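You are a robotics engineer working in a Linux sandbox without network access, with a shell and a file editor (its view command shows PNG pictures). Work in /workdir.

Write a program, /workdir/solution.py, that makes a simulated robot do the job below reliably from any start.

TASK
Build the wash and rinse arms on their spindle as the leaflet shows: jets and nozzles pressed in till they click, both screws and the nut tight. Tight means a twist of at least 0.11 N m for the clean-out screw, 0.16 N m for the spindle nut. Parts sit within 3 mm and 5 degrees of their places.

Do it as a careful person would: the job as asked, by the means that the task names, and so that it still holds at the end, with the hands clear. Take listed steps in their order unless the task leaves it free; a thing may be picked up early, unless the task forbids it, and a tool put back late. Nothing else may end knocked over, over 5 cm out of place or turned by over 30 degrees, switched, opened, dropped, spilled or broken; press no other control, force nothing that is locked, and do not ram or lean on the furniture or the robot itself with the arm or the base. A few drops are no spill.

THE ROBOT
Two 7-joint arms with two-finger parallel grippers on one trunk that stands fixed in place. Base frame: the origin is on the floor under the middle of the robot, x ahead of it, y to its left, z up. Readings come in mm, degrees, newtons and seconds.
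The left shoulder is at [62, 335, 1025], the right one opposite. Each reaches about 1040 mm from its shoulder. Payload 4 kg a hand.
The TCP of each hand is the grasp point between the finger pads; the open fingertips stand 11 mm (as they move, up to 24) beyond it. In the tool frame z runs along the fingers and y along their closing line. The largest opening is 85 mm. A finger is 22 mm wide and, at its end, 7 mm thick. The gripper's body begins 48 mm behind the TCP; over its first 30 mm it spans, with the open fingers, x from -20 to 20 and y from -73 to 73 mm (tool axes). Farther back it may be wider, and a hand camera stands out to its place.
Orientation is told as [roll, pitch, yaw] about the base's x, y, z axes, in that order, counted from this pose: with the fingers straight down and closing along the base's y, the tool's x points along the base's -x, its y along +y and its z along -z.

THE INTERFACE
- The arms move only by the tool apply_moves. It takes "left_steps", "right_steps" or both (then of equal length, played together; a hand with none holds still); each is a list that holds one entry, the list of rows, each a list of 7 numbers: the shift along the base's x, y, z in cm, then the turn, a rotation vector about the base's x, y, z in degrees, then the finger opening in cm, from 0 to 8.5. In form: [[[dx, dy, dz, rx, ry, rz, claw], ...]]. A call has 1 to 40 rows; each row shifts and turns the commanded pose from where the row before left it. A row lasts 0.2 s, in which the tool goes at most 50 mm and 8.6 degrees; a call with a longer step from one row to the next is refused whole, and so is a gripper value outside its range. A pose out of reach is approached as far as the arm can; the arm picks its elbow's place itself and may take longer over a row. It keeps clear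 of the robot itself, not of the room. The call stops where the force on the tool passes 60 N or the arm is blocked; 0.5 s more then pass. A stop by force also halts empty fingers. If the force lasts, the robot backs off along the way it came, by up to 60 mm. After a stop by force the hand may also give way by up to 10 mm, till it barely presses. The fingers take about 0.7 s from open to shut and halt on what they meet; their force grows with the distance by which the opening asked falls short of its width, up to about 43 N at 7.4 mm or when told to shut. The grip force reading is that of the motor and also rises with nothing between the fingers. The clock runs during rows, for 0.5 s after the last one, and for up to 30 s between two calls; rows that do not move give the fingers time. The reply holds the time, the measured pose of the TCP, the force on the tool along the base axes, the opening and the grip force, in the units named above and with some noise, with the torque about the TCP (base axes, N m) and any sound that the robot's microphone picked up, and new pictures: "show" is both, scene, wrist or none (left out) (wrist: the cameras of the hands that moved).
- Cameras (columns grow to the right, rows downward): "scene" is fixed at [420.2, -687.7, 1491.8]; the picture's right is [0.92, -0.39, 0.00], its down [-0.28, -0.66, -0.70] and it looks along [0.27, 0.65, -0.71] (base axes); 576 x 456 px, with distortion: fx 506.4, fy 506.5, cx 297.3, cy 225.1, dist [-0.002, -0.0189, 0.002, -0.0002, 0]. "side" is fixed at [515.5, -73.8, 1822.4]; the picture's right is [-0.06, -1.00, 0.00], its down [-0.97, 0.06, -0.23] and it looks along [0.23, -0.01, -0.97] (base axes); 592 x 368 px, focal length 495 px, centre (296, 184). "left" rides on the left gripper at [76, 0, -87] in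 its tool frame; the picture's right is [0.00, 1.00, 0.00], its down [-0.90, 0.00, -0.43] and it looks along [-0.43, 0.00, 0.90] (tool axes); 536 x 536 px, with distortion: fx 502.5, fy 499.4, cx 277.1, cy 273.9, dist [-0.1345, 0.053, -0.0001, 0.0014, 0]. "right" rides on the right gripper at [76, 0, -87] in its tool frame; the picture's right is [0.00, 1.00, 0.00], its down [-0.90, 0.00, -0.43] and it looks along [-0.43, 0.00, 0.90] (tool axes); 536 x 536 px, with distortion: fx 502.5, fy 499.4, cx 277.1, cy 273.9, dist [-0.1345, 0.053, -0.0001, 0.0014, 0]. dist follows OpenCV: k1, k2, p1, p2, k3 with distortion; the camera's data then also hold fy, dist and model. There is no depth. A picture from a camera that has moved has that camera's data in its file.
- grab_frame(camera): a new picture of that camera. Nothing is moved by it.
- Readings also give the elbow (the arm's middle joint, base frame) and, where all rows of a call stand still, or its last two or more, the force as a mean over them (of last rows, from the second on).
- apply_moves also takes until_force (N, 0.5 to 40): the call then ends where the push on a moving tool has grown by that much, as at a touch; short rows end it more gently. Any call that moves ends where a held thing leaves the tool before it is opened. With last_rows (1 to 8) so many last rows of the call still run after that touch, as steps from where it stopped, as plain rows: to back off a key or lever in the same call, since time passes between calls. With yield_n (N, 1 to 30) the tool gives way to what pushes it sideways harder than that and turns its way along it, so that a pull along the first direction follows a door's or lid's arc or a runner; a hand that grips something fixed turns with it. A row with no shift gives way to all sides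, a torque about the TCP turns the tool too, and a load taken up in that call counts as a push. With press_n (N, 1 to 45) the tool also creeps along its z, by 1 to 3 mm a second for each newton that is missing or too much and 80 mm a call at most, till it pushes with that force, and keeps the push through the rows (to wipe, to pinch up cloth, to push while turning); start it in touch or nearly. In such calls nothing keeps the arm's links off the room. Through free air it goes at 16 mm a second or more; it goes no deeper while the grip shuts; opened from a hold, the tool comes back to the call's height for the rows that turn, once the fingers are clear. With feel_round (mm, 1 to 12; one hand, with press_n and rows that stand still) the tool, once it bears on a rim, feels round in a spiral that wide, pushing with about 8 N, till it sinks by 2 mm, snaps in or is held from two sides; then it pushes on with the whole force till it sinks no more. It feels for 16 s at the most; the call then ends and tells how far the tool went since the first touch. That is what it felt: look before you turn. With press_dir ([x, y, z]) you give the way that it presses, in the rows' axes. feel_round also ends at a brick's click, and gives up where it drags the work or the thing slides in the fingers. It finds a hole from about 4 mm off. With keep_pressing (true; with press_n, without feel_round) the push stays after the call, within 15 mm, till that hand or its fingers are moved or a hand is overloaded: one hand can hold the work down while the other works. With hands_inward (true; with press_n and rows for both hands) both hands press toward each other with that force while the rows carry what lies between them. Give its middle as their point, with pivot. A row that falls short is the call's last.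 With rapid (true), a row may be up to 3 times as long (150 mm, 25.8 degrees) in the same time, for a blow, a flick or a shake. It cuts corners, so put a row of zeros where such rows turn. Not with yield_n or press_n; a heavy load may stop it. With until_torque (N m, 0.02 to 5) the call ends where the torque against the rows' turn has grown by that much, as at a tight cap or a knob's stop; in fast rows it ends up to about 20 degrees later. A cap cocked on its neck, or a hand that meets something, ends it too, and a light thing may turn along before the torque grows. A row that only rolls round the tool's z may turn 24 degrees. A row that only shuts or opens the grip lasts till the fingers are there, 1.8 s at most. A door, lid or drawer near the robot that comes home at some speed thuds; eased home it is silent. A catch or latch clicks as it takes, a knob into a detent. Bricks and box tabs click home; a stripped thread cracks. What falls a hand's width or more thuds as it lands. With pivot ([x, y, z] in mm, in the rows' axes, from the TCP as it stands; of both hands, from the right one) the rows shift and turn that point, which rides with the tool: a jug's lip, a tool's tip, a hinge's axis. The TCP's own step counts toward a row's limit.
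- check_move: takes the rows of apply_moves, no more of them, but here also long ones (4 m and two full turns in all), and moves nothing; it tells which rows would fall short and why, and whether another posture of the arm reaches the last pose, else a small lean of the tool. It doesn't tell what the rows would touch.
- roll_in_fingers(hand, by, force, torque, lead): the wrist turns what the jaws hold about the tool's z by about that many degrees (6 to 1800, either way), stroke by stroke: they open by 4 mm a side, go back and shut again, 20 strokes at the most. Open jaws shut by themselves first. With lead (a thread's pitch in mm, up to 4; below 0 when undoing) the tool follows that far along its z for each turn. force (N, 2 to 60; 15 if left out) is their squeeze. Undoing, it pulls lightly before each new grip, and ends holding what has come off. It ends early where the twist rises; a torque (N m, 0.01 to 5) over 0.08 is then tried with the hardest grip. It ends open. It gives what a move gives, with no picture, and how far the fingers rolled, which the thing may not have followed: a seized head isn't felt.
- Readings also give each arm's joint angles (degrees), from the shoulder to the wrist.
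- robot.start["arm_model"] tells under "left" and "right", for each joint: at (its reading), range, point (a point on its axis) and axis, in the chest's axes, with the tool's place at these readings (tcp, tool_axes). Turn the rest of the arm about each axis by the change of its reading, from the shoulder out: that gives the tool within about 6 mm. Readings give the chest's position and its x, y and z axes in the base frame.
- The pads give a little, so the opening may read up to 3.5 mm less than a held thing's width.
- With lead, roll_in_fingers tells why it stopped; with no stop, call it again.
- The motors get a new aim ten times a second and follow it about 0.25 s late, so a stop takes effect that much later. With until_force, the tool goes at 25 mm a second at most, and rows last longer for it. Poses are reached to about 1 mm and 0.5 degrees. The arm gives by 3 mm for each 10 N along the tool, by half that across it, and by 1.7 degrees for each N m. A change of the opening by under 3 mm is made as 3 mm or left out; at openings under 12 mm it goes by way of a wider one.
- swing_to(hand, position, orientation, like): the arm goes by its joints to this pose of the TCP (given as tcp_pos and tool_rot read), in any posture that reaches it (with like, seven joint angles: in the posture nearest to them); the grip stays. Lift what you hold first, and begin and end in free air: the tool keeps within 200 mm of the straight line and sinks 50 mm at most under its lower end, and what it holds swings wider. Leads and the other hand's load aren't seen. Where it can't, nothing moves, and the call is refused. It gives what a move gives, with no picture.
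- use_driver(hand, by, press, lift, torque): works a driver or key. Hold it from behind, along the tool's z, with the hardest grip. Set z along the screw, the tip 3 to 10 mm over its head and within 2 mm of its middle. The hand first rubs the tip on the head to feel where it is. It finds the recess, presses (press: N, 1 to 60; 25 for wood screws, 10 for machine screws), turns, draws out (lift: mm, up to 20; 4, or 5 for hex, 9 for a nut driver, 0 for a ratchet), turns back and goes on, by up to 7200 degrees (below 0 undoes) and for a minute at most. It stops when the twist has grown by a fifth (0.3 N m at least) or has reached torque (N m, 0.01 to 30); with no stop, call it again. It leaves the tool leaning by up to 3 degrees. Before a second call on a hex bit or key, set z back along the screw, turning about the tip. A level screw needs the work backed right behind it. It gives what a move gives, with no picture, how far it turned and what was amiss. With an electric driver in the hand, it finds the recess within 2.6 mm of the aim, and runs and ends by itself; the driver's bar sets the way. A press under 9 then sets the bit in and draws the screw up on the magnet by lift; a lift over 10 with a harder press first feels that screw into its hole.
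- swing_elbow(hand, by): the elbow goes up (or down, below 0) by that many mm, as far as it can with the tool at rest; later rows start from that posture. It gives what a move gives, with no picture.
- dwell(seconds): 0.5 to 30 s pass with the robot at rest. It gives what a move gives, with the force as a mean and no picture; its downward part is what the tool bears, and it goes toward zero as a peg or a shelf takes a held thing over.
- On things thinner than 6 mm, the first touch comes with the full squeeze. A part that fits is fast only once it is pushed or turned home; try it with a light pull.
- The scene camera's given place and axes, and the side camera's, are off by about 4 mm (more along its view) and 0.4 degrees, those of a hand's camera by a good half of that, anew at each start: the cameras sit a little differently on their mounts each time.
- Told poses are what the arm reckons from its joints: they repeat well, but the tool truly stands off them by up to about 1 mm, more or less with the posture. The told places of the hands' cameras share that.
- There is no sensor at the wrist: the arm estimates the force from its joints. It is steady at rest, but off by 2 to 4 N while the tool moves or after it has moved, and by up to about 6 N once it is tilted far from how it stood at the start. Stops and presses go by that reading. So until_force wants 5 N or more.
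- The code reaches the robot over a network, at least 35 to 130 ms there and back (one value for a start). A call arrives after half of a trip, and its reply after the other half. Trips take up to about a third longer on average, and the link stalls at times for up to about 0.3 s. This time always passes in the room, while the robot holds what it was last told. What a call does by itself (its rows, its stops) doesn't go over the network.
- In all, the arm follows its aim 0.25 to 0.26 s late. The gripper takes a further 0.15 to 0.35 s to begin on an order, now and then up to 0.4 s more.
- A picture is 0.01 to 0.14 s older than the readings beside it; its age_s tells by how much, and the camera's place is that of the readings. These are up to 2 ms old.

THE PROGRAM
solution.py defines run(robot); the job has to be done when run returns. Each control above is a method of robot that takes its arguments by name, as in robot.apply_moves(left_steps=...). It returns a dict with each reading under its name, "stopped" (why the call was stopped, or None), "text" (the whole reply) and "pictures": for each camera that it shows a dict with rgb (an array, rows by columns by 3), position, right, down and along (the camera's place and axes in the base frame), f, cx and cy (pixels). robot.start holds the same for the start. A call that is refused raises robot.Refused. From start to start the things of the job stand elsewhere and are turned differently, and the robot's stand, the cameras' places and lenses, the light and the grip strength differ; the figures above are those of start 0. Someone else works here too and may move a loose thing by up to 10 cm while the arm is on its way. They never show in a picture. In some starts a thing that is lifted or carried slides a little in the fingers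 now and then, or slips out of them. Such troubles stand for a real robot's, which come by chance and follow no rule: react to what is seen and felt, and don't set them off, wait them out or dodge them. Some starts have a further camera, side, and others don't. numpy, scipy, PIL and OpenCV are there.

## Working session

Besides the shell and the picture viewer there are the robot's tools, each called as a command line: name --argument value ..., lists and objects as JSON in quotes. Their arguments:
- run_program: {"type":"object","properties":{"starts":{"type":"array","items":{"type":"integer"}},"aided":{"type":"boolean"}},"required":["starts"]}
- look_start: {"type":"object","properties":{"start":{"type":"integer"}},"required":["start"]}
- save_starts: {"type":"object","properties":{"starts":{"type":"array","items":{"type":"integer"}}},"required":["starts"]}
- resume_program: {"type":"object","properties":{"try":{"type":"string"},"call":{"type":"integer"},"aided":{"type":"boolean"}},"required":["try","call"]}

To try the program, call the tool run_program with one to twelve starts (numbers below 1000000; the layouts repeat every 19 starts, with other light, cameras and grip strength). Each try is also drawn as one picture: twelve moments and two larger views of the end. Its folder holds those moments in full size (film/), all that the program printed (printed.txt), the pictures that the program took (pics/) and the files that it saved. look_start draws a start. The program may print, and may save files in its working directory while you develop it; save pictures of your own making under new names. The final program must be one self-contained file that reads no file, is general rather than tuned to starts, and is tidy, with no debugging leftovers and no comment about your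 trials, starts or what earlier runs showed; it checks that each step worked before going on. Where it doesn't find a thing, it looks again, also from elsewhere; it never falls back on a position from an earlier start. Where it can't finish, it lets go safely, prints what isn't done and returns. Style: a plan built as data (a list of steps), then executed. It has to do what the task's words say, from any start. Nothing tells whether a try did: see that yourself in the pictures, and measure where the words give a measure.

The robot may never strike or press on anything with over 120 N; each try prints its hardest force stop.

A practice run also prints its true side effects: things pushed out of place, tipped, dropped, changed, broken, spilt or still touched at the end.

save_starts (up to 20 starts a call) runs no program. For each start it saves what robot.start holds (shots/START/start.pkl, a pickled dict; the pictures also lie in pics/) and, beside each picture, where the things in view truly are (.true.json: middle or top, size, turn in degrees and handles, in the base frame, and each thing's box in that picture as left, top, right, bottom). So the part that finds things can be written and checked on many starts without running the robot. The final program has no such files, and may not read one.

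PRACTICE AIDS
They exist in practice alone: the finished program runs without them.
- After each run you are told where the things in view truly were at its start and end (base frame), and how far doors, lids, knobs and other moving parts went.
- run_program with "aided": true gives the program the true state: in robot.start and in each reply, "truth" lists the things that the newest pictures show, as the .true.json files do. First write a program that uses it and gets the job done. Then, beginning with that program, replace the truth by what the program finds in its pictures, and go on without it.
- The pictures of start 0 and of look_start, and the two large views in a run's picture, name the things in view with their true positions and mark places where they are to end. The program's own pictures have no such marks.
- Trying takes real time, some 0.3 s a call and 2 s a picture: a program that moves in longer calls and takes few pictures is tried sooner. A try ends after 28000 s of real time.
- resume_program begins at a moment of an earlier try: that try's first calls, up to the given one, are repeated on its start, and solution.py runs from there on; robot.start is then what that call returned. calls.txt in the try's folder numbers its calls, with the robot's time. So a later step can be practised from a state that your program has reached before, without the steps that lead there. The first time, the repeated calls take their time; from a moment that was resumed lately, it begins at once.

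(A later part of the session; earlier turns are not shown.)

View /workdir/v/a.png

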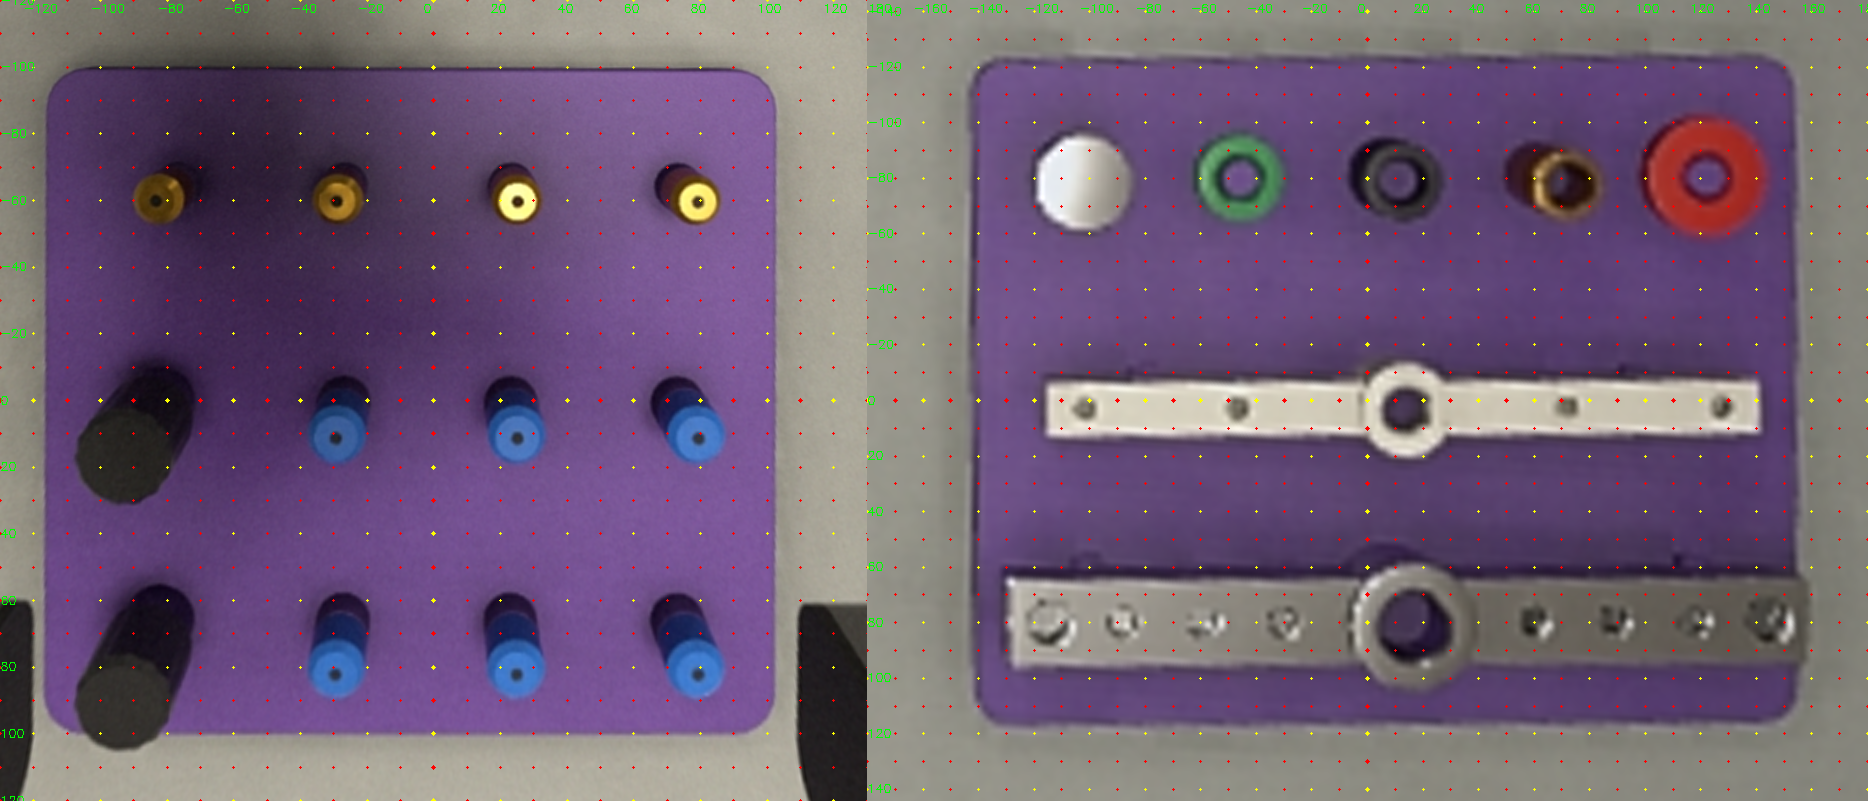

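```bash
cd /workdir && ls && cat lib1.py && cat geo.py && cat mont.py
```

```text
geo.py
lib0.py
lib1.py
mont.py
pics
rect.py
runs
shots
solution.py
start0
summ.py
t1.py
t2.py
t3.py
t4.py
t5.py
t6.py
v
import numpy as np, cv2, pickle
from scipy.spatial.transform import Rotation as Rot
R0=np.diag([-1.,1.,-1.])
def rmat(rpy): return Rot.from_euler('xyz',rpy,degrees=True).as_matrix()@R0
def lean(az,th):
    a,t=np.radians([az,th])
    z=np.array([np.sin(t)*np.cos(a),np.sin(t)*np.sin(a),-np.cos(t)]);x=np.array([np.cos(t)*np.cos(a),np.cos(t)*np.sin(a),np.sin(t)])
    return np.column_stack([x,np.cross(z,x),z])
def hd(az): return np.array([np.cos(np.radians(az)),np.sin(np.radians(az)),0])
UP=np.array([0,0,1.])
def tip(w): return float(np.interp(w,[0,15,24,30,44,60,72,85],[24.3,24.7,24.5,24.0,22.4,19.1,15.8,11.1]))
def corner(R,w): return R@np.array([-11*np.sign(R[2,0]) if abs(R[2,0])>0.02 else 0,0,tip(w)])
CAM=np.array([76.,0,-87]); ALONG=np.array([-0.43,0,0.903])
SKIP=('joint angles','elbow','chest','tcp_pos','tool_rot','ft_force','torque:','grip_width','gripper_force','clock','joints allow','mean force')
class B:
    def __init__(s,robot):
        s.robot=robot; s.r=robot.start; s.w={h:s.r[h+'_grip_width'] if s.r[h+'_gripper_force']<5 else 0 for h in('left','right')}; s.n=0
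    def pos(s,h): return np.array(s.r[h+'_tcp_pos'],float)
    def R(s,h): return rmat(s.r[h+'_tool_rot'])
    def rep(s,h,tag):
        r=s.r; s.n+=1
        print(s.n,h[0],tag,'->',r[h+'_tcp_pos'],r[h+'_tool_rot'],'F',r[h+'_ft_force'],'T',r[h+'_torque'],'w',r[h+'_grip_width'],r[h+'_gripper_force'],'t',r['clock'],'|'.join(l[:230] for l in r['text'].split('\n') if not any(k in l[:32] for k in SKIP)),(r['stopped'] or '')[:60])
        return r
    def call(s,name,h,**kw):
        s.r=getattr(s.robot,name)(hand=h,**kw); return s.rep(h,name+str(kw))
    def rows(s,h,rows,tag='',**kw):
        s.r=s.robot.apply_moves(**{h+'_steps':[[[*(float(x)/10 for x in r[:3]),*(float(x) for x in r[3:6]),float(np.clip(s.w[h],0,85))/10] for r in rows]]},**kw)
        return s.rep(h,tag+(str(kw) if kw else ''))
    def go(s,h,p,R=None,w=None,step=45,rest=1,**kw):
        if w is not None: s.w[h]=w
        d=np.array(p,float)-s.pos(h)
        rv=np.zeros(3) if R is None else Rot.from_matrix(R@s.R(h).T).as_rotvec(degrees=True)
        n=int(max(1,np.ceil(np.linalg.norm(d)/step),np.ceil(np.linalg.norm(rv)/8)))
        return s.rows(h,[[*(d/n),*(rv/n)]]*n+[[0]*6]*rest,'go'+str(np.round(p,1)),**kw)
    def fine(s,h,p,R=None,tol=0.4):
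        for i in range(4):
            if np.linalg.norm(s.pos(h)-p)<tol: break
            s.go(h,p,R)
    def grip(s,h,w):
        s.w[h]=w; return s.rows(h,[[0]*6]*2,'grip %g'%w)
    def snap(s,cam,name):
        r=s.robot.grab_frame(camera=cam); p=r['pictures'][cam]; s.n+=1
        cv2.imwrite(name+'.png',p['rgb'][...,::-1]); r['state']={k:v for k,v in s.r.items() if k not in('pictures','truth')}; pickle.dump(r,open(name+'.pkl','wb'))
        s.truth=r.get('truth')
        return p
    def show(s,*names):
        for t in s.truth or []:
            if any(n in t['name'] for n in names): print('    TRUE',t['name'],t['centre'],t['yaw'],t['tilt'],t['foot_top_z'])
    def unroll(s,h,to=0):
        d=(to-s.r[h+'_joint angles'][6])*(1 if h=='left' else -1)
        n=int(abs(d)//22+1); z=s.R(h)[:,2]
        return s.rows(h,[[0,0,0,*(z*d/n)]]*n,'unroll')
import numpy as np, cv2, json, pickle
def ray(p,u,v):
    K=np.array([[p['f'],0,p['cx']],[0,p.get('fy',p['f']),p['cy']],[0,0,1.]])
    d=np.array(p.get('dist',[0]*5),float)
    x,y=cv2.undistortPoints(np.array([[[u,v]]],float),K,d)[0,0]
    return np.array(p['right'])*x+np.array(p['down'])*y+np.array(p['along'])
def onz(p,u,v,z):
    r=ray(p,u,v);o=np.array(p['position']);return o+r*(z-o[2])/r[2]
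def tri(obs):
    A=np.zeros((3,3));b=np.zeros(3)
    for p,u,v in obs:
        r=ray(p,u,v);r/=np.linalg.norm(r);M=np.eye(3)-np.outer(r,r);A+=M;b+=M@np.array(p['position'])
    return np.linalg.solve(A,b)
def proj(p,P):
    P=np.asarray(P,float);d=P-np.array(p['position']);z=d@np.array(p['along']);x=d@np.array(p['right'])/z;y=d@np.array(p['down'])/z
    k=p.get('dist',[0]*5);r2=x*x+y*y;g=1+k[0]*r2+k[1]*r2*r2
    xd=x*g+2*k[2]*x*y+k[3]*(r2+2*x*x);yd=y*g+k[2]*(r2+2*y*y)+2*k[3]*x*y
    return np.stack([p['f']*xd+p['cx'],p.get('fy',p['f'])*yd+p['cy']],-1)
def plane(p,o,a,b,wa,wb,res,grid=5):
    u=np.arange(-wa,wa+1e-6,res);v=np.arange(-wb,wb+1e-6,res)
    P=np.array(o,float)+u[None,:,None]*np.array(a,float)+v[:,None,None]*np.array(b,float)
    uv=proj(p,P).astype(np.float32)
    im=cv2.remap(np.ascontiguousarray(p['rgb'][...,::-1]),uv[...,0],uv[...,1],cv2.INTER_CUBIC)
    if grid:
        for t in np.arange(-(wa//grid)*grid,wa+1,grid):
            x=int(round((t+wa)/res)); big=t%(2*grid)==0
            for s in np.arange(-(wb//grid)*grid,wb+1,grid):
                y=int(round((s+wb)/res)); cv2.circle(im,(x,y),2 if (t==0 or s==0) else 1,(0,255,255) if big and s%(2*grid)==0 else (0,0,255),-1)
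            if big: cv2.putText(im,str(int(t)),(x-10,12),0,0.4,(0,255,0),1)
        for s in np.arange(-(wb//(2*grid))*2*grid,wb+1,2*grid): cv2.putText(im,str(int(s)),(0,int((s+wb)/res)+4),0,0.4,(0,255,0),1)
    return im
def load(f):
    r=pickle.load(open(f,'rb'));return list(r['pictures'].values())[0]
import sys,cv2,numpy as np
def mont(files,out,cols,w=None):
    ims=[cv2.imread(f) for f in files]
    ims=[i for i in ims if i is not None]
    if w: ims=[cv2.resize(i,(w,int(i.shape[0]*w/i.shape[1])),interpolation=cv2.INTER_AREA if w<i.shape[1] else cv2.INTER_CUBIC) for i in ims]
    H=max(i.shape[0] for i in ims);W=max(i.shape[1] for i in ims)
    rows=(len(ims)+cols-1)//cols
    M=np.zeros((rows*H,cols*W,3),np.uint8)
    for k,i in enumerate(ims): M[k//cols*H:k//cols*H+i.shape[0],k%cols*W:k%cols*W+i.shape[1]]=i
    cv2.imwrite(out,M)
if __name__=='__main__':
    mont(sys.argv[4:],sys.argv[1],int(sys.argv[2]),int(sys.argv[3]) or None)
```

```bash
cd /workdir && cat t3.py; echo ------; cat t4.py; echo -----; cat t5.py; echo ------; cat t6.py; ls runs; ls runs/008_start0
```

```text
def run(robot):
    b=B(robot); T={t['name']:t for t in robot.start['truth']}
    S=np.array([*T['spindle stand']['centre'][:2],0])
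    b.rows('right',[[0,-5,0,0,0,22.5]]*8,'turn') if 0 else None
    b.go('right',[480,-400,1030],lean(-90,0)); b.go('right',[520,-400,1030],lean(0,20))
    b.go('left',[500,250,1030],lean(-90,0)); b.go('left',[600,300,950],lean(0,30))
    h='left'
    def ring(name,D,low,seat,az0,az1,back=0.7):
        c=np.array([*T[name]['centre'][:2],748.]); R=lean(az0,35)
        P=c+UP*low-hd(az0)*back-corner(R,D)
        b.go(h,P+UP*60,R,w=D+9); b.snap(h,name[:4]+'_0')
        b.go(h,P,R,step=20,until_force=8); b.fine(h,P,R); b.grip(h,0)
        off=b.R(h).T@(c-b.pos(h))
        b.snap(h,name[:4]+'_1')
        b.go(h,P+UP*30,step=15); b.rows(h,[[0]*6]*3,'weigh')
        R1=lean(az1,35); Q=S+UP*908-R1@off
        b.go(h,[P[0]-20,P[1]-20,Q[2]],R)
        b.go(h,Q,R1); b.fine(h,Q,R1); b.snap(h,name[:4]+'_2'); b.show(name)
        b.go(h,S+UP*870-R1@off,step=4,until_force=8); b.snap(h,name[:4]+'_3'); b.show(name,'stand')
        b.go(h,S+UP*(seat-2)-R1@off,step=5,until_force=8); b.snap('scene',name[:4]+'_4'); b.snap(h,name[:4]+'_5'); b.show(name,'stand')
        b.grip(h,D+10)
        b.go(h,b.pos(h)-hd(az1)*35+UP*50,step=25); b.go(h,[*b.pos(h)[:2],950]); b.snap(h,name[:4]+'_6'); b.show(name,'stand')
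    ring('thrust washer',42,1.5,786,0,-30)
    ring('bearing bush',24,14,795,0,-30)
    ring('wash arm',44,20,795,-65,-60,back=2)
------
def run(robot):
    b=B(robot); b.n=81
    S=np.array([719.3,-72.8,0])
    b.go('left',[560,250,1000],lean(0,25))
    h='right'
    b.go(h,[480,-380,1030],rmat([0,0,-40])); b.go(h,[520,-380,1000],lean(60,10));  b.go(h,[600,-330,950],lean(20,25),w=0)
    print(b.r['text'])
    R=lean(20,8)
    def at(a,z): return S+hd(a)*110+UP*z-R@[0,0,24]
    b.go(h,at(-65,860),R); b.go(h,at(-65,810),R,step=20,until_force=8)
    pts=[at(a,810) for a in np.arange(-65,-146.1,-3)]
    b.rows(h,[[*d,0,0,0] for d in np.diff(pts,axis=0)],'sweep',until_force=12)
    b.snap(h,'a0'); b.show('arm','stand','thrust','bush')
    b.go(h,b.pos(h)+[0,-6,70])
    b.go(h,S-hd(20)*90+UP*900,lean(20,25),w=85); b.snap(h,'a1'); b.show('arm','stand','thrust','bush')
    # screw
    c=np.array([725,-420,781.]); R=lean(20,0)
    b.go(h,c+UP*70,R,w=36); b.snap(h,'s0')
    b.go(h,c+UP*(24.5-14),R,step=20,until_force=8); b.go(h,c+UP*(24.5-14),R); b.grip(h,0); b.snap(h,'s1')
    b.go(h,c+UP*40,step=10); b.go(h,c+UP*110); b.snap(h,'s2'); b.show('screw')
    b.go('left',[560,60,900],lean(-70,62),w=85); b.go(h,[620,-130,900]); b.snap('left','s3')
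-----
def run(robot):
    b=B(robot); b.n=104; h='right'
    H=np.array([718.3,-72.4,0])+126*hd(-161)+[1.0,-0.5,0]; R=lean(20,0)
    b.go(h,H+UP*872,R); b.go(h,H+UP*872,R); b.snap('left','s4'); b.show('screw','wash arm')
    b.go(h,H+UP*852,step=2,until_force=6); b.snap('left','s5'); b.show('screw','wash arm')
    b.rows(h,[[0]*6]*3,press_n=8,feel_round=3); b.snap('left','s6'); b.show('screw','wash arm')
    for i in range(4):
        r=b.call('roll_in_fingers',h,by=720,force=15,torque=0.16,lead=1.5); b.snap('left',f's7_{i}'); b.show('screw','wash arm')
        if i==0: print(r['text'],r.keys())
------
def run(robot):
    b=B(robot); b.n=119; h='right'
    b.go(h,b.pos(h)+UP*60)
    b.unroll(h)
    R=lean(17,0)
    for k,(c,rad) in enumerate([((725,-265),100),((725,-315),72),((725,-365),44)]):
        c=np.array([*c,769.])+[0.5,-0.3,0]
        b.go(h,c+UP*130,R,w=26)
        b.go(h,c+UP*40,R); b.go(h,c+UP*(24.7-9),R,step=10); b.grip(h,0); 
        b.go(h,c+UP*40,step=10); b.go(h,c+UP*130); b.snap(h,f'j{k}_0')
        t=[t for t in b.truth if t['name']=='wash arm'][0]
        H=np.array([*t['centre'][:2],0])+rad*hd(t['yaw'])+[0.7,-0.3,0]
        b.go(h,H+UP*890,R); b.go(h,H+UP*865,R); b.snap(h,f'j{k}_1'); b.snap('left',f'j{k}_2')
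        def show():
            for t in b.truth:
                if t['name'] in('wash arm','spindle stand','thrust washer') or (t['name']=='wash jet' and t['centre'][2]>790): print('    TRUE',t['name'],t['centre'],t['yaw'],t['tilt'],t['foot_top_z'])
        show()
        b.go(h,H+UP*835,step=2,until_force=5); b.snap('left',f'j{k}_3'); show()
        for f in (8,12,16,22,30,40):
            r=b.rows(h,[[0]*6]*6,press_n=f); b.snap('left',f'j{k}_4'); show()
            if 'click' in r['text']: break
        b.go(h,b.pos(h)+UP*7,step=2); b.grip(h,26); b.go(h,b.pos(h)+UP*50); b.snap('left',f'j{k}_5'); show()
    t=[t for t in b.truth if t['name']=='clean-out screw' and t['centre'][2]>790][0]
    H=np.array([*t['centre'][:2],0])+[0.5,0,0]
    b.go(h,H+UP*890,R,w=36); b.go(h,H+UP*857,R,step=10)
    for q in (0.16,0.25,0.35,0.5,0.7,1.0,1.5):
        r=b.call('roll_in_fingers',h,by=90,force=15,torque=q,lead=2); b.snap('left',f's8'); b.show('screw','wash arm')
002_start0
003_start0
004_start0
005_start0
006_start0
007_start0
008_start0
calls.txt
film
film.png
j0_0.pkl
j0_0.png
j0_1.pkl
j0_1.png
j0_2.pkl
j0_2.png
j0_3.pkl
j0_3.png
j0_4.pkl
j0_4.png
j0_5.pkl
j0_5.png
j1_0.pkl
j1_0.png
j1_1.pkl
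j1_1.png
j1_2.pkl
j1_2.png
j1_3.pkl
j1_3.png
j1_4.pkl
j1_4.png
j1_5.pkl
j1_5.png
j2_0.pkl
j2_0.png
j2_1.pkl
j2_1.png
j2_2.pkl
j2_2.png
j2_3.pkl
j2_3.png
j2_4.pkl
j2_4.png
j2_5.pkl
j2_5.png
pics
printed.txt
s8.pkl
s8.png
solution.py
```

View /workdir/start0/pics/000_scene.png

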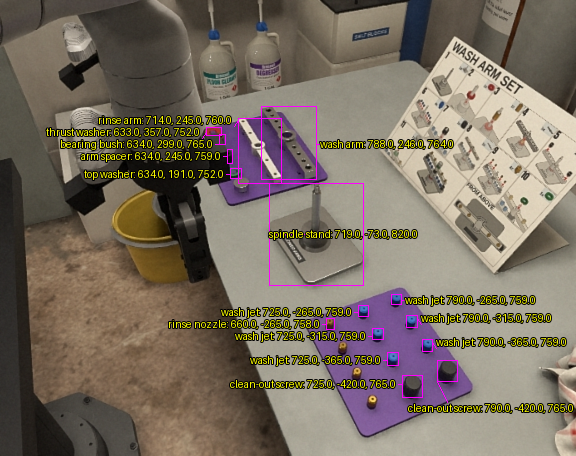

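View /workdir/runs/008_start0/film.png

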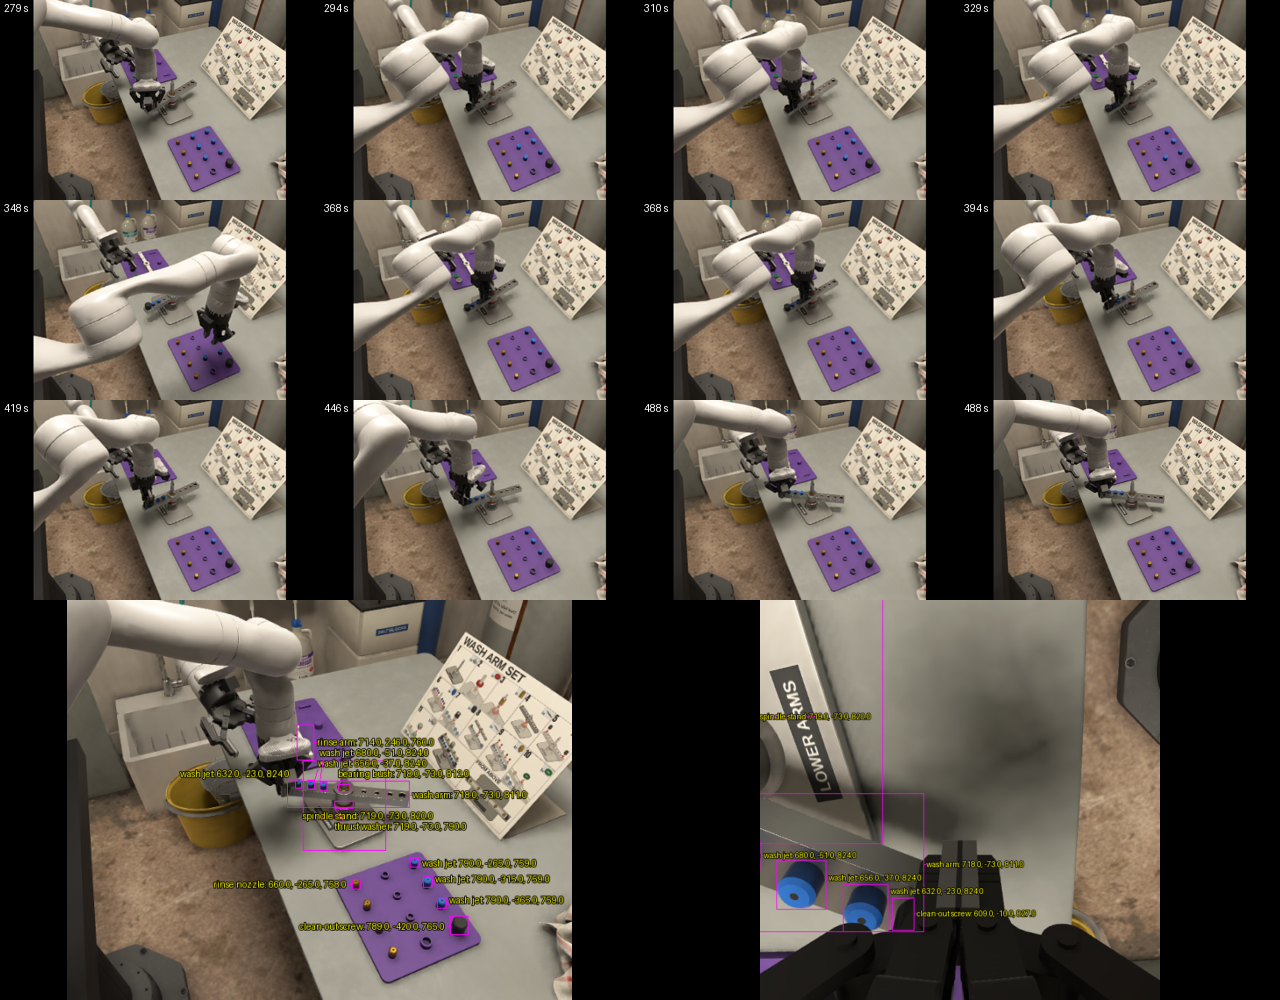

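```bash
cd /workdir && cat runs/008_start0/printed.txt | cut -c1-330 | tail -120; tail -30 runs/008_start0/calls.txt
```

```text
    TRUE thrust washer [719.0, -73.0, 791.0] -120.0 1 [786.0, 796.0]
    TRUE wash arm [719.0, -73.0, 813.0] -166.0 6 [782.0, 844.0]
    TRUE wash jet [621.0, -98.0, 815.0] -88.0 6 [804.0, 826.0]
    TRUE wash jet [648.0, -91.0, 818.0] -89.0 5 [807.0, 829.0]
174 r {'press_n': 40} -> [650.4, -91.2, 840.8] [0.2, 0.8, -163.4] F [-13.2, -5.5, 38.7] T [0.04, 0.17, -0.1] w 15.7 42.9 t 340.8  
    TRUE spindle stand [719.0, -73.0, 820.0] -85.0 0 [740.0, 900.0]
    TRUE thrust washer [719.0, -73.0, 791.0] -120.0 2 [785.0, 796.0]
    TRUE wash arm [719.0, -73.0, 813.0] -166.0 6 [782.0, 845.0]
    TRUE wash jet [621.0, -98.0, 815.0] -88.0 6 [803.0, 826.0]
    TRUE wash jet [648.0, -91.0, 818.0] -88.0 6 [806.0, 829.0]
176 r go[650.4 -91.2 847.8] -> [650.4, -91.1, 841.1] [0.2, 0.7, -163.4] F [-11.2, -3.4, 30.6] T [0.01, 0.07, -0.11] w 15.7 42.4 t 342.5  
177 r grip 26 -> [650.6, -91.7, 842.9] [0.3, 0.5, -163.4] F [-0.2, -1.2, 1.7] T [0.23, -0.07, -0.04] w 26.2 0.2 t 344.7  
178 r go[650.6 -91.7 892.9] -> [651.1, -92.9, 870.8] [0.0, 0.1, -162.9] F [-0.3, -0.6, -0.2] T [0.13, 0.01, -0.16] w 26.2 0.1 t 345.9  
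    TRUE spindle stand [719.0, -73.0, 820.0] -85.0 0 [740.0, 900.0]
    TRUE thrust washer [719.0, -73.0, 790.0] -120.0 0 [786.0, 795.0]
    TRUE wash arm [720.0, -73.0, 811.0] -165.0 0 [795.0, 828.0]
    TRUE wash jet [623.0, -98.0, 824.0] -87.0 0 [813.0, 834.0]
    TRUE wash jet [650.0, -91.0, 824.0] -87.0 0 [813.0, 834.0]
180 r go[ 725.5 -365.3  899. ] -> [725.0, -366.0, 898.5] [0.0, 0.0, -163.0] F [-0.7, -0.6, 0.7] T [0.06, -0.13, -0.08] w 26.2 0.1 t 348.2  
181 r go[ 725.5 -365.3  809. ] -> [725.5, -365.3, 809.0] [0.0, 0.0, -163.0] F [0.3, -1.1, -0.7] T [0.25, 0.0, -0.06] w 26.2 0.0 t 349.4  
182 r go[ 725.5 -365.3  784.7] -> [725.0, -365.0, 784.7] [0.0, 0.0, -162.9] F [-0.9, -0.2, -0.3] T [0.08, -0.17, -0.03] w 26.2 0.0 t 350.8  
183 r grip 0 -> [725.1, -365.0, 784.9] [0.0, 0.1, -163.4] F [-1.5, -0.4, -0.6] T [0.1, -0.25, -0.1] w 16.1 42.5 t 352.4  
184 r go[ 725.5 -365.3  809. ] -> [725.2, -365.1, 808.8] [0.0, 0.1, -163.4] F [-0.5, -0.5, 0.8] T [-0.11, -0.05, -0.12] w 16.1 43.0 t 353.8  
185 r go[ 725.5 -365.3  899. ] -> [726.6, -365.5, 900.2] [0.0, 0.1, -163.4] F [-1.3, -1.1, -0.6] T [0.13, -0.18, -0.1] w 16.1 42.8 t 355.2  
187 r go[678.2 -84.7 890. ] -> [678.3, -86.1, 888.7] [0.3, 0.0, -162.5] F [-0.3, -0.2, 0.2] T [-0.09, -0.02, 0.02] w 16.1 43.0 t 358.3  
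188 r go[678.2 -84.7 865. ] -> [677.7, -84.3, 864.8] [-0.1, -0.4, -163.1] F [0.3, 0.0, -0.9] T [0.01, 0.06, -0.06] w 16.1 43.1 t 359.2  
    TRUE spindle stand [719.0, -73.0, 820.0] -85.0 0 [740.0, 900.0]
    TRUE thrust washer [719.0, -73.0, 790.0] -120.0 0 [786.0, 795.0]
    TRUE wash arm [720.0, -73.0, 811.0] -165.0 0 [795.0, 828.0]
    TRUE wash jet [623.0, -98.0, 824.0] -87.0 0 [813.0, 834.0]
    TRUE wash jet [650.0, -91.0, 824.0] -87.0 0 [813.0, 834.0]
    TRUE wash jet [677.0, -84.0, 839.0] -89.0 0 [828.0, 849.0]
191 r go[678.2 -84.7 835. ]{'until_force': 5} -> [678.1, -84.4, 850.8] [-0.1, -0.3, -163.1] F [-0.5, -1.0, 1.9] T [0.15, -0.01, -0.07] w 16.1 42.4 t 362.1 stopped in row 10 (right hand): the force on the tool changed by as much as was asked; the commanded pose now lies on the row's line, as far along as the tool got stopped in r
    TRUE spindle stand [719.0, -73.0, 820.0] -85.0 0 [740.0, 900.0]
    TRUE thrust washer [719.0, -73.0, 790.0] -120.0 0 [786.0, 795.0]
    TRUE wash arm [720.0, -73.0, 811.0] -165.0 0 [795.0, 828.0]
    TRUE wash jet [623.0, -98.0, 823.0] -87.0 0 [813.0, 834.0]
    TRUE wash jet [650.0, -91.0, 823.0] -87.0 0 [813.0, 834.0]
    TRUE wash jet [677.0, -84.0, 825.0] -89.0 0 [814.0, 835.0]
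193 r {'press_n': 8} -> [677.1, -84.3, 848.7] [-0.1, -0.3, -163.0] F [-2.9, -1.3, 7.4] T [0.14, 0.06, 0.06] w 16.1 42.6 t 363.9  
    TRUE spindle stand [719.0, -73.0, 820.0] -85.0 0 [740.0, 900.0]
    TRUE thrust washer [719.0, -73.0, 791.0] -121.0 1 [786.0, 795.0]
    TRUE wash arm [719.0, -73.0, 813.0] -166.0 4 [786.0, 840.0]
    TRUE wash jet [621.0, -98.0, 817.0] -88.0 4 [806.0, 828.0]
    TRUE wash jet [648.0, -91.0, 819.0] -88.0 4 [808.0, 831.0]
    TRUE wash jet [676.0, -84.0, 823.0] -89.0 0 [812.0, 833.0]
195 r {'press_n': 12} -> [676.8, -84.0, 848.2] [-0.1, -0.3, -163.0] F [-4.7, -1.8, 11.6] T [0.14, 0.1, 0.05] w 16.1 42.5 t 365.9  
    TRUE spindle stand [719.0, -73.0, 820.0] -85.0 0 [740.0, 900.0]
    TRUE thrust washer [719.0, -73.0, 791.0] -121.0 1 [786.0, 796.0]
    TRUE wash arm [719.0, -73.0, 813.0] -166.0 5 [785.0, 841.0]
    TRUE wash jet [621.0, -97.0, 817.0] -88.0 5 [805.0, 828.0]
    TRUE wash jet [648.0, -90.0, 819.0] -88.0 5 [808.0, 830.0]
    TRUE wash jet [676.0, -83.0, 822.0] -89.0 0 [812.0, 833.0]
197 r {'press_n': 16} -> [676.8, -83.7, 848.2] [-0.1, -0.2, -163.0] F [-6.1, -2.4, 15.6] T [0.13, 0.15, 0.06] w 16.1 43.0 t 367.8  
    TRUE spindle stand [719.0, -73.0, 820.0] -85.0 0 [740.0, 900.0]
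    TRUE thrust washer [719.0, -73.0, 791.0] -121.0 1 [786.0, 796.0]
    TRUE wash arm [719.0, -73.0, 813.0] -167.0 5 [784.0, 841.0]
    TRUE wash jet [621.0, -96.0, 816.0] -89.0 5 [805.0, 828.0]
    TRUE wash jet [648.0, -90.0, 819.0] -89.0 5 [808.0, 830.0]
    TRUE wash jet [676.0, -83.0, 822.0] -89.0 0 [812.0, 833.0]
199 r {'press_n': 22} -> [676.6, -83.2, 847.8] [-0.1, 0.0, -163.1] F [-7.8, -2.2, 21.6] T [0.04, 0.19, 0.02] w 16.1 42.6 t 369.6  
    TRUE spindle stand [719.0, -73.0, 820.0] -85.0 0 [740.0, 900.0]
    TRUE thrust washer [719.0, -73.0, 791.0] -121.0 1 [786.0, 796.0]
    TRUE wash arm [719.0, -73.0, 813.0] -167.0 5 [784.0, 842.0]
    TRUE wash jet [620.0, -95.0, 816.0] -89.0 5 [805.0, 827.0]
    TRUE wash jet [648.0, -89.0, 819.0] -89.0 5 [807.0, 830.0]
    TRUE wash jet [676.0, -83.0, 822.0] -89.0 0 [811.0, 832.0]
201 r {'press_n': 30} -> [676.7, -83.3, 847.6] [-0.1, 0.0, -163.0] F [-12.5, -3.6, 30.3] T [0.01, 0.26, 0.0] w 16.1 42.6 t 371.6  
    TRUE spindle stand [719.0, -73.0, 820.0] -85.0 0 [740.0, 900.0]
    TRUE thrust washer [719.0, -73.0, 791.0] -121.0 1 [786.0, 796.0]
    TRUE wash arm [719.0, -73.0, 813.0] -167.0 5 [784.0, 842.0]
    TRUE wash jet [620.0, -95.0, 816.0] -90.0 5 [805.0, 827.0]
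    TRUE wash jet [648.0, -89.0, 818.0] -90.0 5 [807.0, 830.0]
    TRUE wash jet [675.0, -82.0, 822.0] -89.0 0 [811.0, 832.0]
203 r {'press_n': 40} -> [676.8, -83.3, 844.2] [0.0, 0.5, -163.4] F [-13.9, -6.1, 38.1] T [-0.03, 0.12, -0.03] w 15.7 42.9 t 373.4 heard: snap 
    TRUE spindle stand [719.0, -73.0, 820.0] -85.0 0 [740.0, 900.0]
    TRUE thrust washer [719.0, -73.0, 791.0] -121.0 2 [785.0, 796.0]
    TRUE wash arm [719.0, -73.0, 813.0] -167.0 5 [783.0, 842.0]
    TRUE wash jet [620.0, -95.0, 816.0] -90.0 5 [804.0, 827.0]
    TRUE wash jet [648.0, -89.0, 818.0] -90.0 5 [807.0, 830.0]
    TRUE wash jet [675.0, -83.0, 821.0] -88.0 5 [810.0, 832.0]
205 r go[676.8 -83.3 851.2] -> [676.8, -83.2, 844.3] [0.1, 0.4, -163.5] F [-10.5, -4.6, 29.7] T [-0.02, 0.06, 0.0] w 15.7 42.4 t 375.1  
206 r grip 26 -> [677.4, -82.8, 845.4] [-0.2, 0.0, -163.5] F [-0.9, -1.2, 3.1] T [-0.04, -0.12, -0.03] w 26.9 0.4 t 377.9  
207 r go[677.4 -82.8 895.4] -> [677.6, -83.7, 872.5] [-0.2, 0.1, -163.5] F [-1.2, -1.5, -0.1] T [0.3, -0.16, -0.08] w 26.2 0.1 t 379.1  
    TRUE spindle stand [719.0, -73.0, 820.0] -85.0 0 [740.0, 900.0]
    TRUE thrust washer [719.0, -73.0, 790.0] -121.0 0 [786.0, 795.0]
    TRUE wash arm [720.0, -73.0, 811.0] -167.0 0 [795.0, 828.0]
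    TRUE wash jet [622.0, -95.0, 824.0] -89.0 0 [813.0, 834.0]
    TRUE wash jet [650.0, -89.0, 824.0] -89.0 0 [813.0, 834.0]
    TRUE wash jet [677.0, -83.0, 824.0] -88.0 0 [813.0, 834.0]
209 r go[ 597.5 -101.   890. ] -> [597.2, -100.6, 890.3] [-0.1, -0.4, -162.9] F [0.0, -0.4, -0.1] T [-0.03, 0.04, -0.1] w 36.4 0.0 t 381.0  
210 r go[ 597.5 -101.   857. ] -> [597.8, -100.9, 856.9] [-0.1, 0.2, -163.0] F [-1.1, -0.3, -0.3] T [0.03, -0.24, -0.13] w 36.4 0.0 t 382.6  
211 r roll_in_fingers{'by': 90, 'force': 15, 'torque': 0.16, 'lead': 2} -> [597.9, -99.3, 857.3] [0.0, 0.0, -165.7] F [0.0, -0.8, -0.4] T [0.09, -0.09, -0.01] w 38.5 0.1 t 394.4 fingers rolled: 2.0|strokes: 2|stopped: the twist at the wrist rose to the torque asked for the twist at the wrist rose to the torque asked for
    TRUE wash arm [720.0, -73.0, 811.0] -168.0 0 [795.0, 828.0]
    TRUE clean-out screw [789.0, -420.0, 765.0] -90.0 0 [748.0, 781.0]
    TRUE clean-out screw [597.0, -100.0, 827.0] -97.0 0 [810.0, 843.0]
213 r roll_in_fingers{'by': 90, 'force': 15, 'torque': 0.25, 'lead': 2} -> [597.1, -97.0, 857.6] [-0.2, -0.1, -170.3] F [-0.3, -0.7, 0.8] T [0.13, -0.15, -0.05] w 38.5 0.1 t 406.7 fingers rolled: 2.0|strokes: 2|stopped: the twist at the wrist rose to the torque asked for the twist at the wrist rose to the torque asked for
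    TRUE wash arm [719.0, -72.0, 811.0] -169.0 0 [795.0, 828.0]
    TRUE clean-out screw [789.0, -420.0, 765.0] -90.0 0 [748.0, 781.0]
    TRUE clean-out screw [596.0, -97.0, 827.0] -96.0 0 [810.0, 843.0]
215 r roll_in_fingers{'by': 90, 'force': 15, 'torque': 0.35, 'lead': 2} -> [596.3, -94.1, 857.9] [-0.5, -0.1, 179.6] F [-0.3, -0.9, -0.4] T [0.14, -0.07, -0.03] w 38.5 0.0 t 419.1 fingers rolled: 2.0|strokes: 2|stopped: the twist at the wrist rose to the torque asked for the twist at the wrist rose to the torque asked for
    TRUE wash arm [720.0, -72.0, 811.0] -170.0 0 [795.0, 828.0]
    TRUE clean-out screw [789.0, -420.0, 765.0] -90.0 0 [748.0, 781.0]
    TRUE clean-out screw [596.0, -94.0, 827.0] -99.0 0 [810.0, 843.0]
217 r roll_in_fingers{'by': 90, 'force': 15, 'torque': 0.5, 'lead': 2} -> [595.1, -91.1, 857.6] [-1.2, -0.2, 168.5] F [0.3, 0.3, 0.5] T [-0.07, 0.01, -0.11] w 38.5 0.1 t 431.1 fingers rolled: 8.0|strokes: 2|stopped: the twist at the wrist rose to the torque asked for the twist at the wrist rose to the torque asked for
    TRUE wash arm [718.0, -72.0, 811.0] -172.0 0 [795.0, 828.0]
    TRUE clean-out screw [789.0, -420.0, 765.0] -90.0 0 [748.0, 781.0]
    TRUE clean-out screw [594.0, -90.0, 827.0] -98.0 0 [810.0, 843.0]
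219 r roll_in_fingers{'by': 90, 'force': 15, 'torque': 0.7, 'lead': 2} -> [594.8, -76.0, 858.7] [-0.9, -1.2, 125.6] F [-0.3, -1.5, 0.4] T [0.19, -0.1, -0.13] w 38.5 0.0 t 445.6 fingers rolled: 30.0|strokes: 2|stopped: the twist at the wrist rose to the torque asked for the twist at the wrist rose to the torque asked for
    TRUE wash arm [719.0, -73.0, 811.0] -180.0 0 [795.0, 828.0]
    TRUE clean-out screw [789.0, -420.0, 765.0] -90.0 0 [748.0, 781.0]
    TRUE clean-out screw [593.0, -74.0, 827.0] -109.0 0 [810.0, 843.0]
221 r roll_in_fingers{'by': 90, 'force': 15, 'torque': 1.0, 'lead': 2} -> [593.6, -51.0, 859.1] [1.5, -1.1, 35.7] F [-2.3, -0.3, -0.7] T [0.11, -0.06, -0.1] w 38.5 1.3 t 454.4 fingers rolled: 90.0|strokes: 2 
    TRUE wash arm [720.0, -74.0, 812.0] 163.0 0 [795.0, 828.0]
    TRUE clean-out screw [789.0, -420.0, 765.0] -90.0 0 [748.0, 781.0]
    TRUE clean-out screw [599.0, -37.0, 827.0] -126.0 0 [810.0, 843.0]
223 r roll_in_fingers{'by': 90, 'force': 15, 'torque': 1.5, 'lead': 2} -> [589.8, -49.4, 857.5] [-0.4, -1.8, 84.7] F [0.1, -1.1, 0.7] T [0.12, 0.0, 0.02] w 0.0 33.4 t 488.1 fingers rolled: 11.0|strokes: 1|stopped: the grip shut on nothing the grip shut on nothing
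    TRUE wash arm [718.0, -73.0, 811.0] 150.0 0 [795.0, 828.0]
    TRUE clean-out screw [789.0, -420.0, 765.0] -90.0 0 [748.0, 781.0]
    TRUE clean-out screw [609.0, -10.0, 827.0] -139.0 0 [810.0, 843.0]
195 365.9 s apply_moves
196 365.9 s grab_frame
197 367.8 s apply_moves
198 367.8 s grab_frame
199 369.6 s apply_moves
200 369.7 s grab_frame
201 371.6 s apply_moves
202 371.6 s grab_frame
203 373.4 s apply_moves
204 373.5 s grab_frame
205 375.1 s apply_moves
206 377.9 s apply_moves
207 379.1 s apply_moves
208 379.2 s grab_frame
209 381.0 s apply_moves
210 382.6 s apply_moves
211 394.4 s roll_in_fingers
212 394.4 s grab_frame
213 406.7 s roll_in_fingers
214 406.8 s grab_frame
215 419.1 s roll_in_fingers
216 419.2 s grab_frame
217 431.1 s roll_in_fingers
218 431.2 s grab_frame
219 445.6 s roll_in_fingers
220 445.6 s grab_frame
221 454.4 s roll_in_fingers
222 454.5 s grab_frame
223 488.1 s roll_in_fingers
224 488.2 s grab_frame
```

```bash
cd /workdir && ls shots/0 shots/0/pics && python3 mont.py v/m.png 5 380 $(for i in $(seq 0 18); do ls shots/$i/pics/*scene.png; done)
```

```text
shots/0:
pics
start.pkl

shots/0/pics:
000_left.json
000_left.png
000_left.true.json
000_right.json
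000_right.png
000_right.true.json
000_scene.json
000_scene.png
000_scene.true.json
000_side.json
000_side.png
000_side.true.json
```

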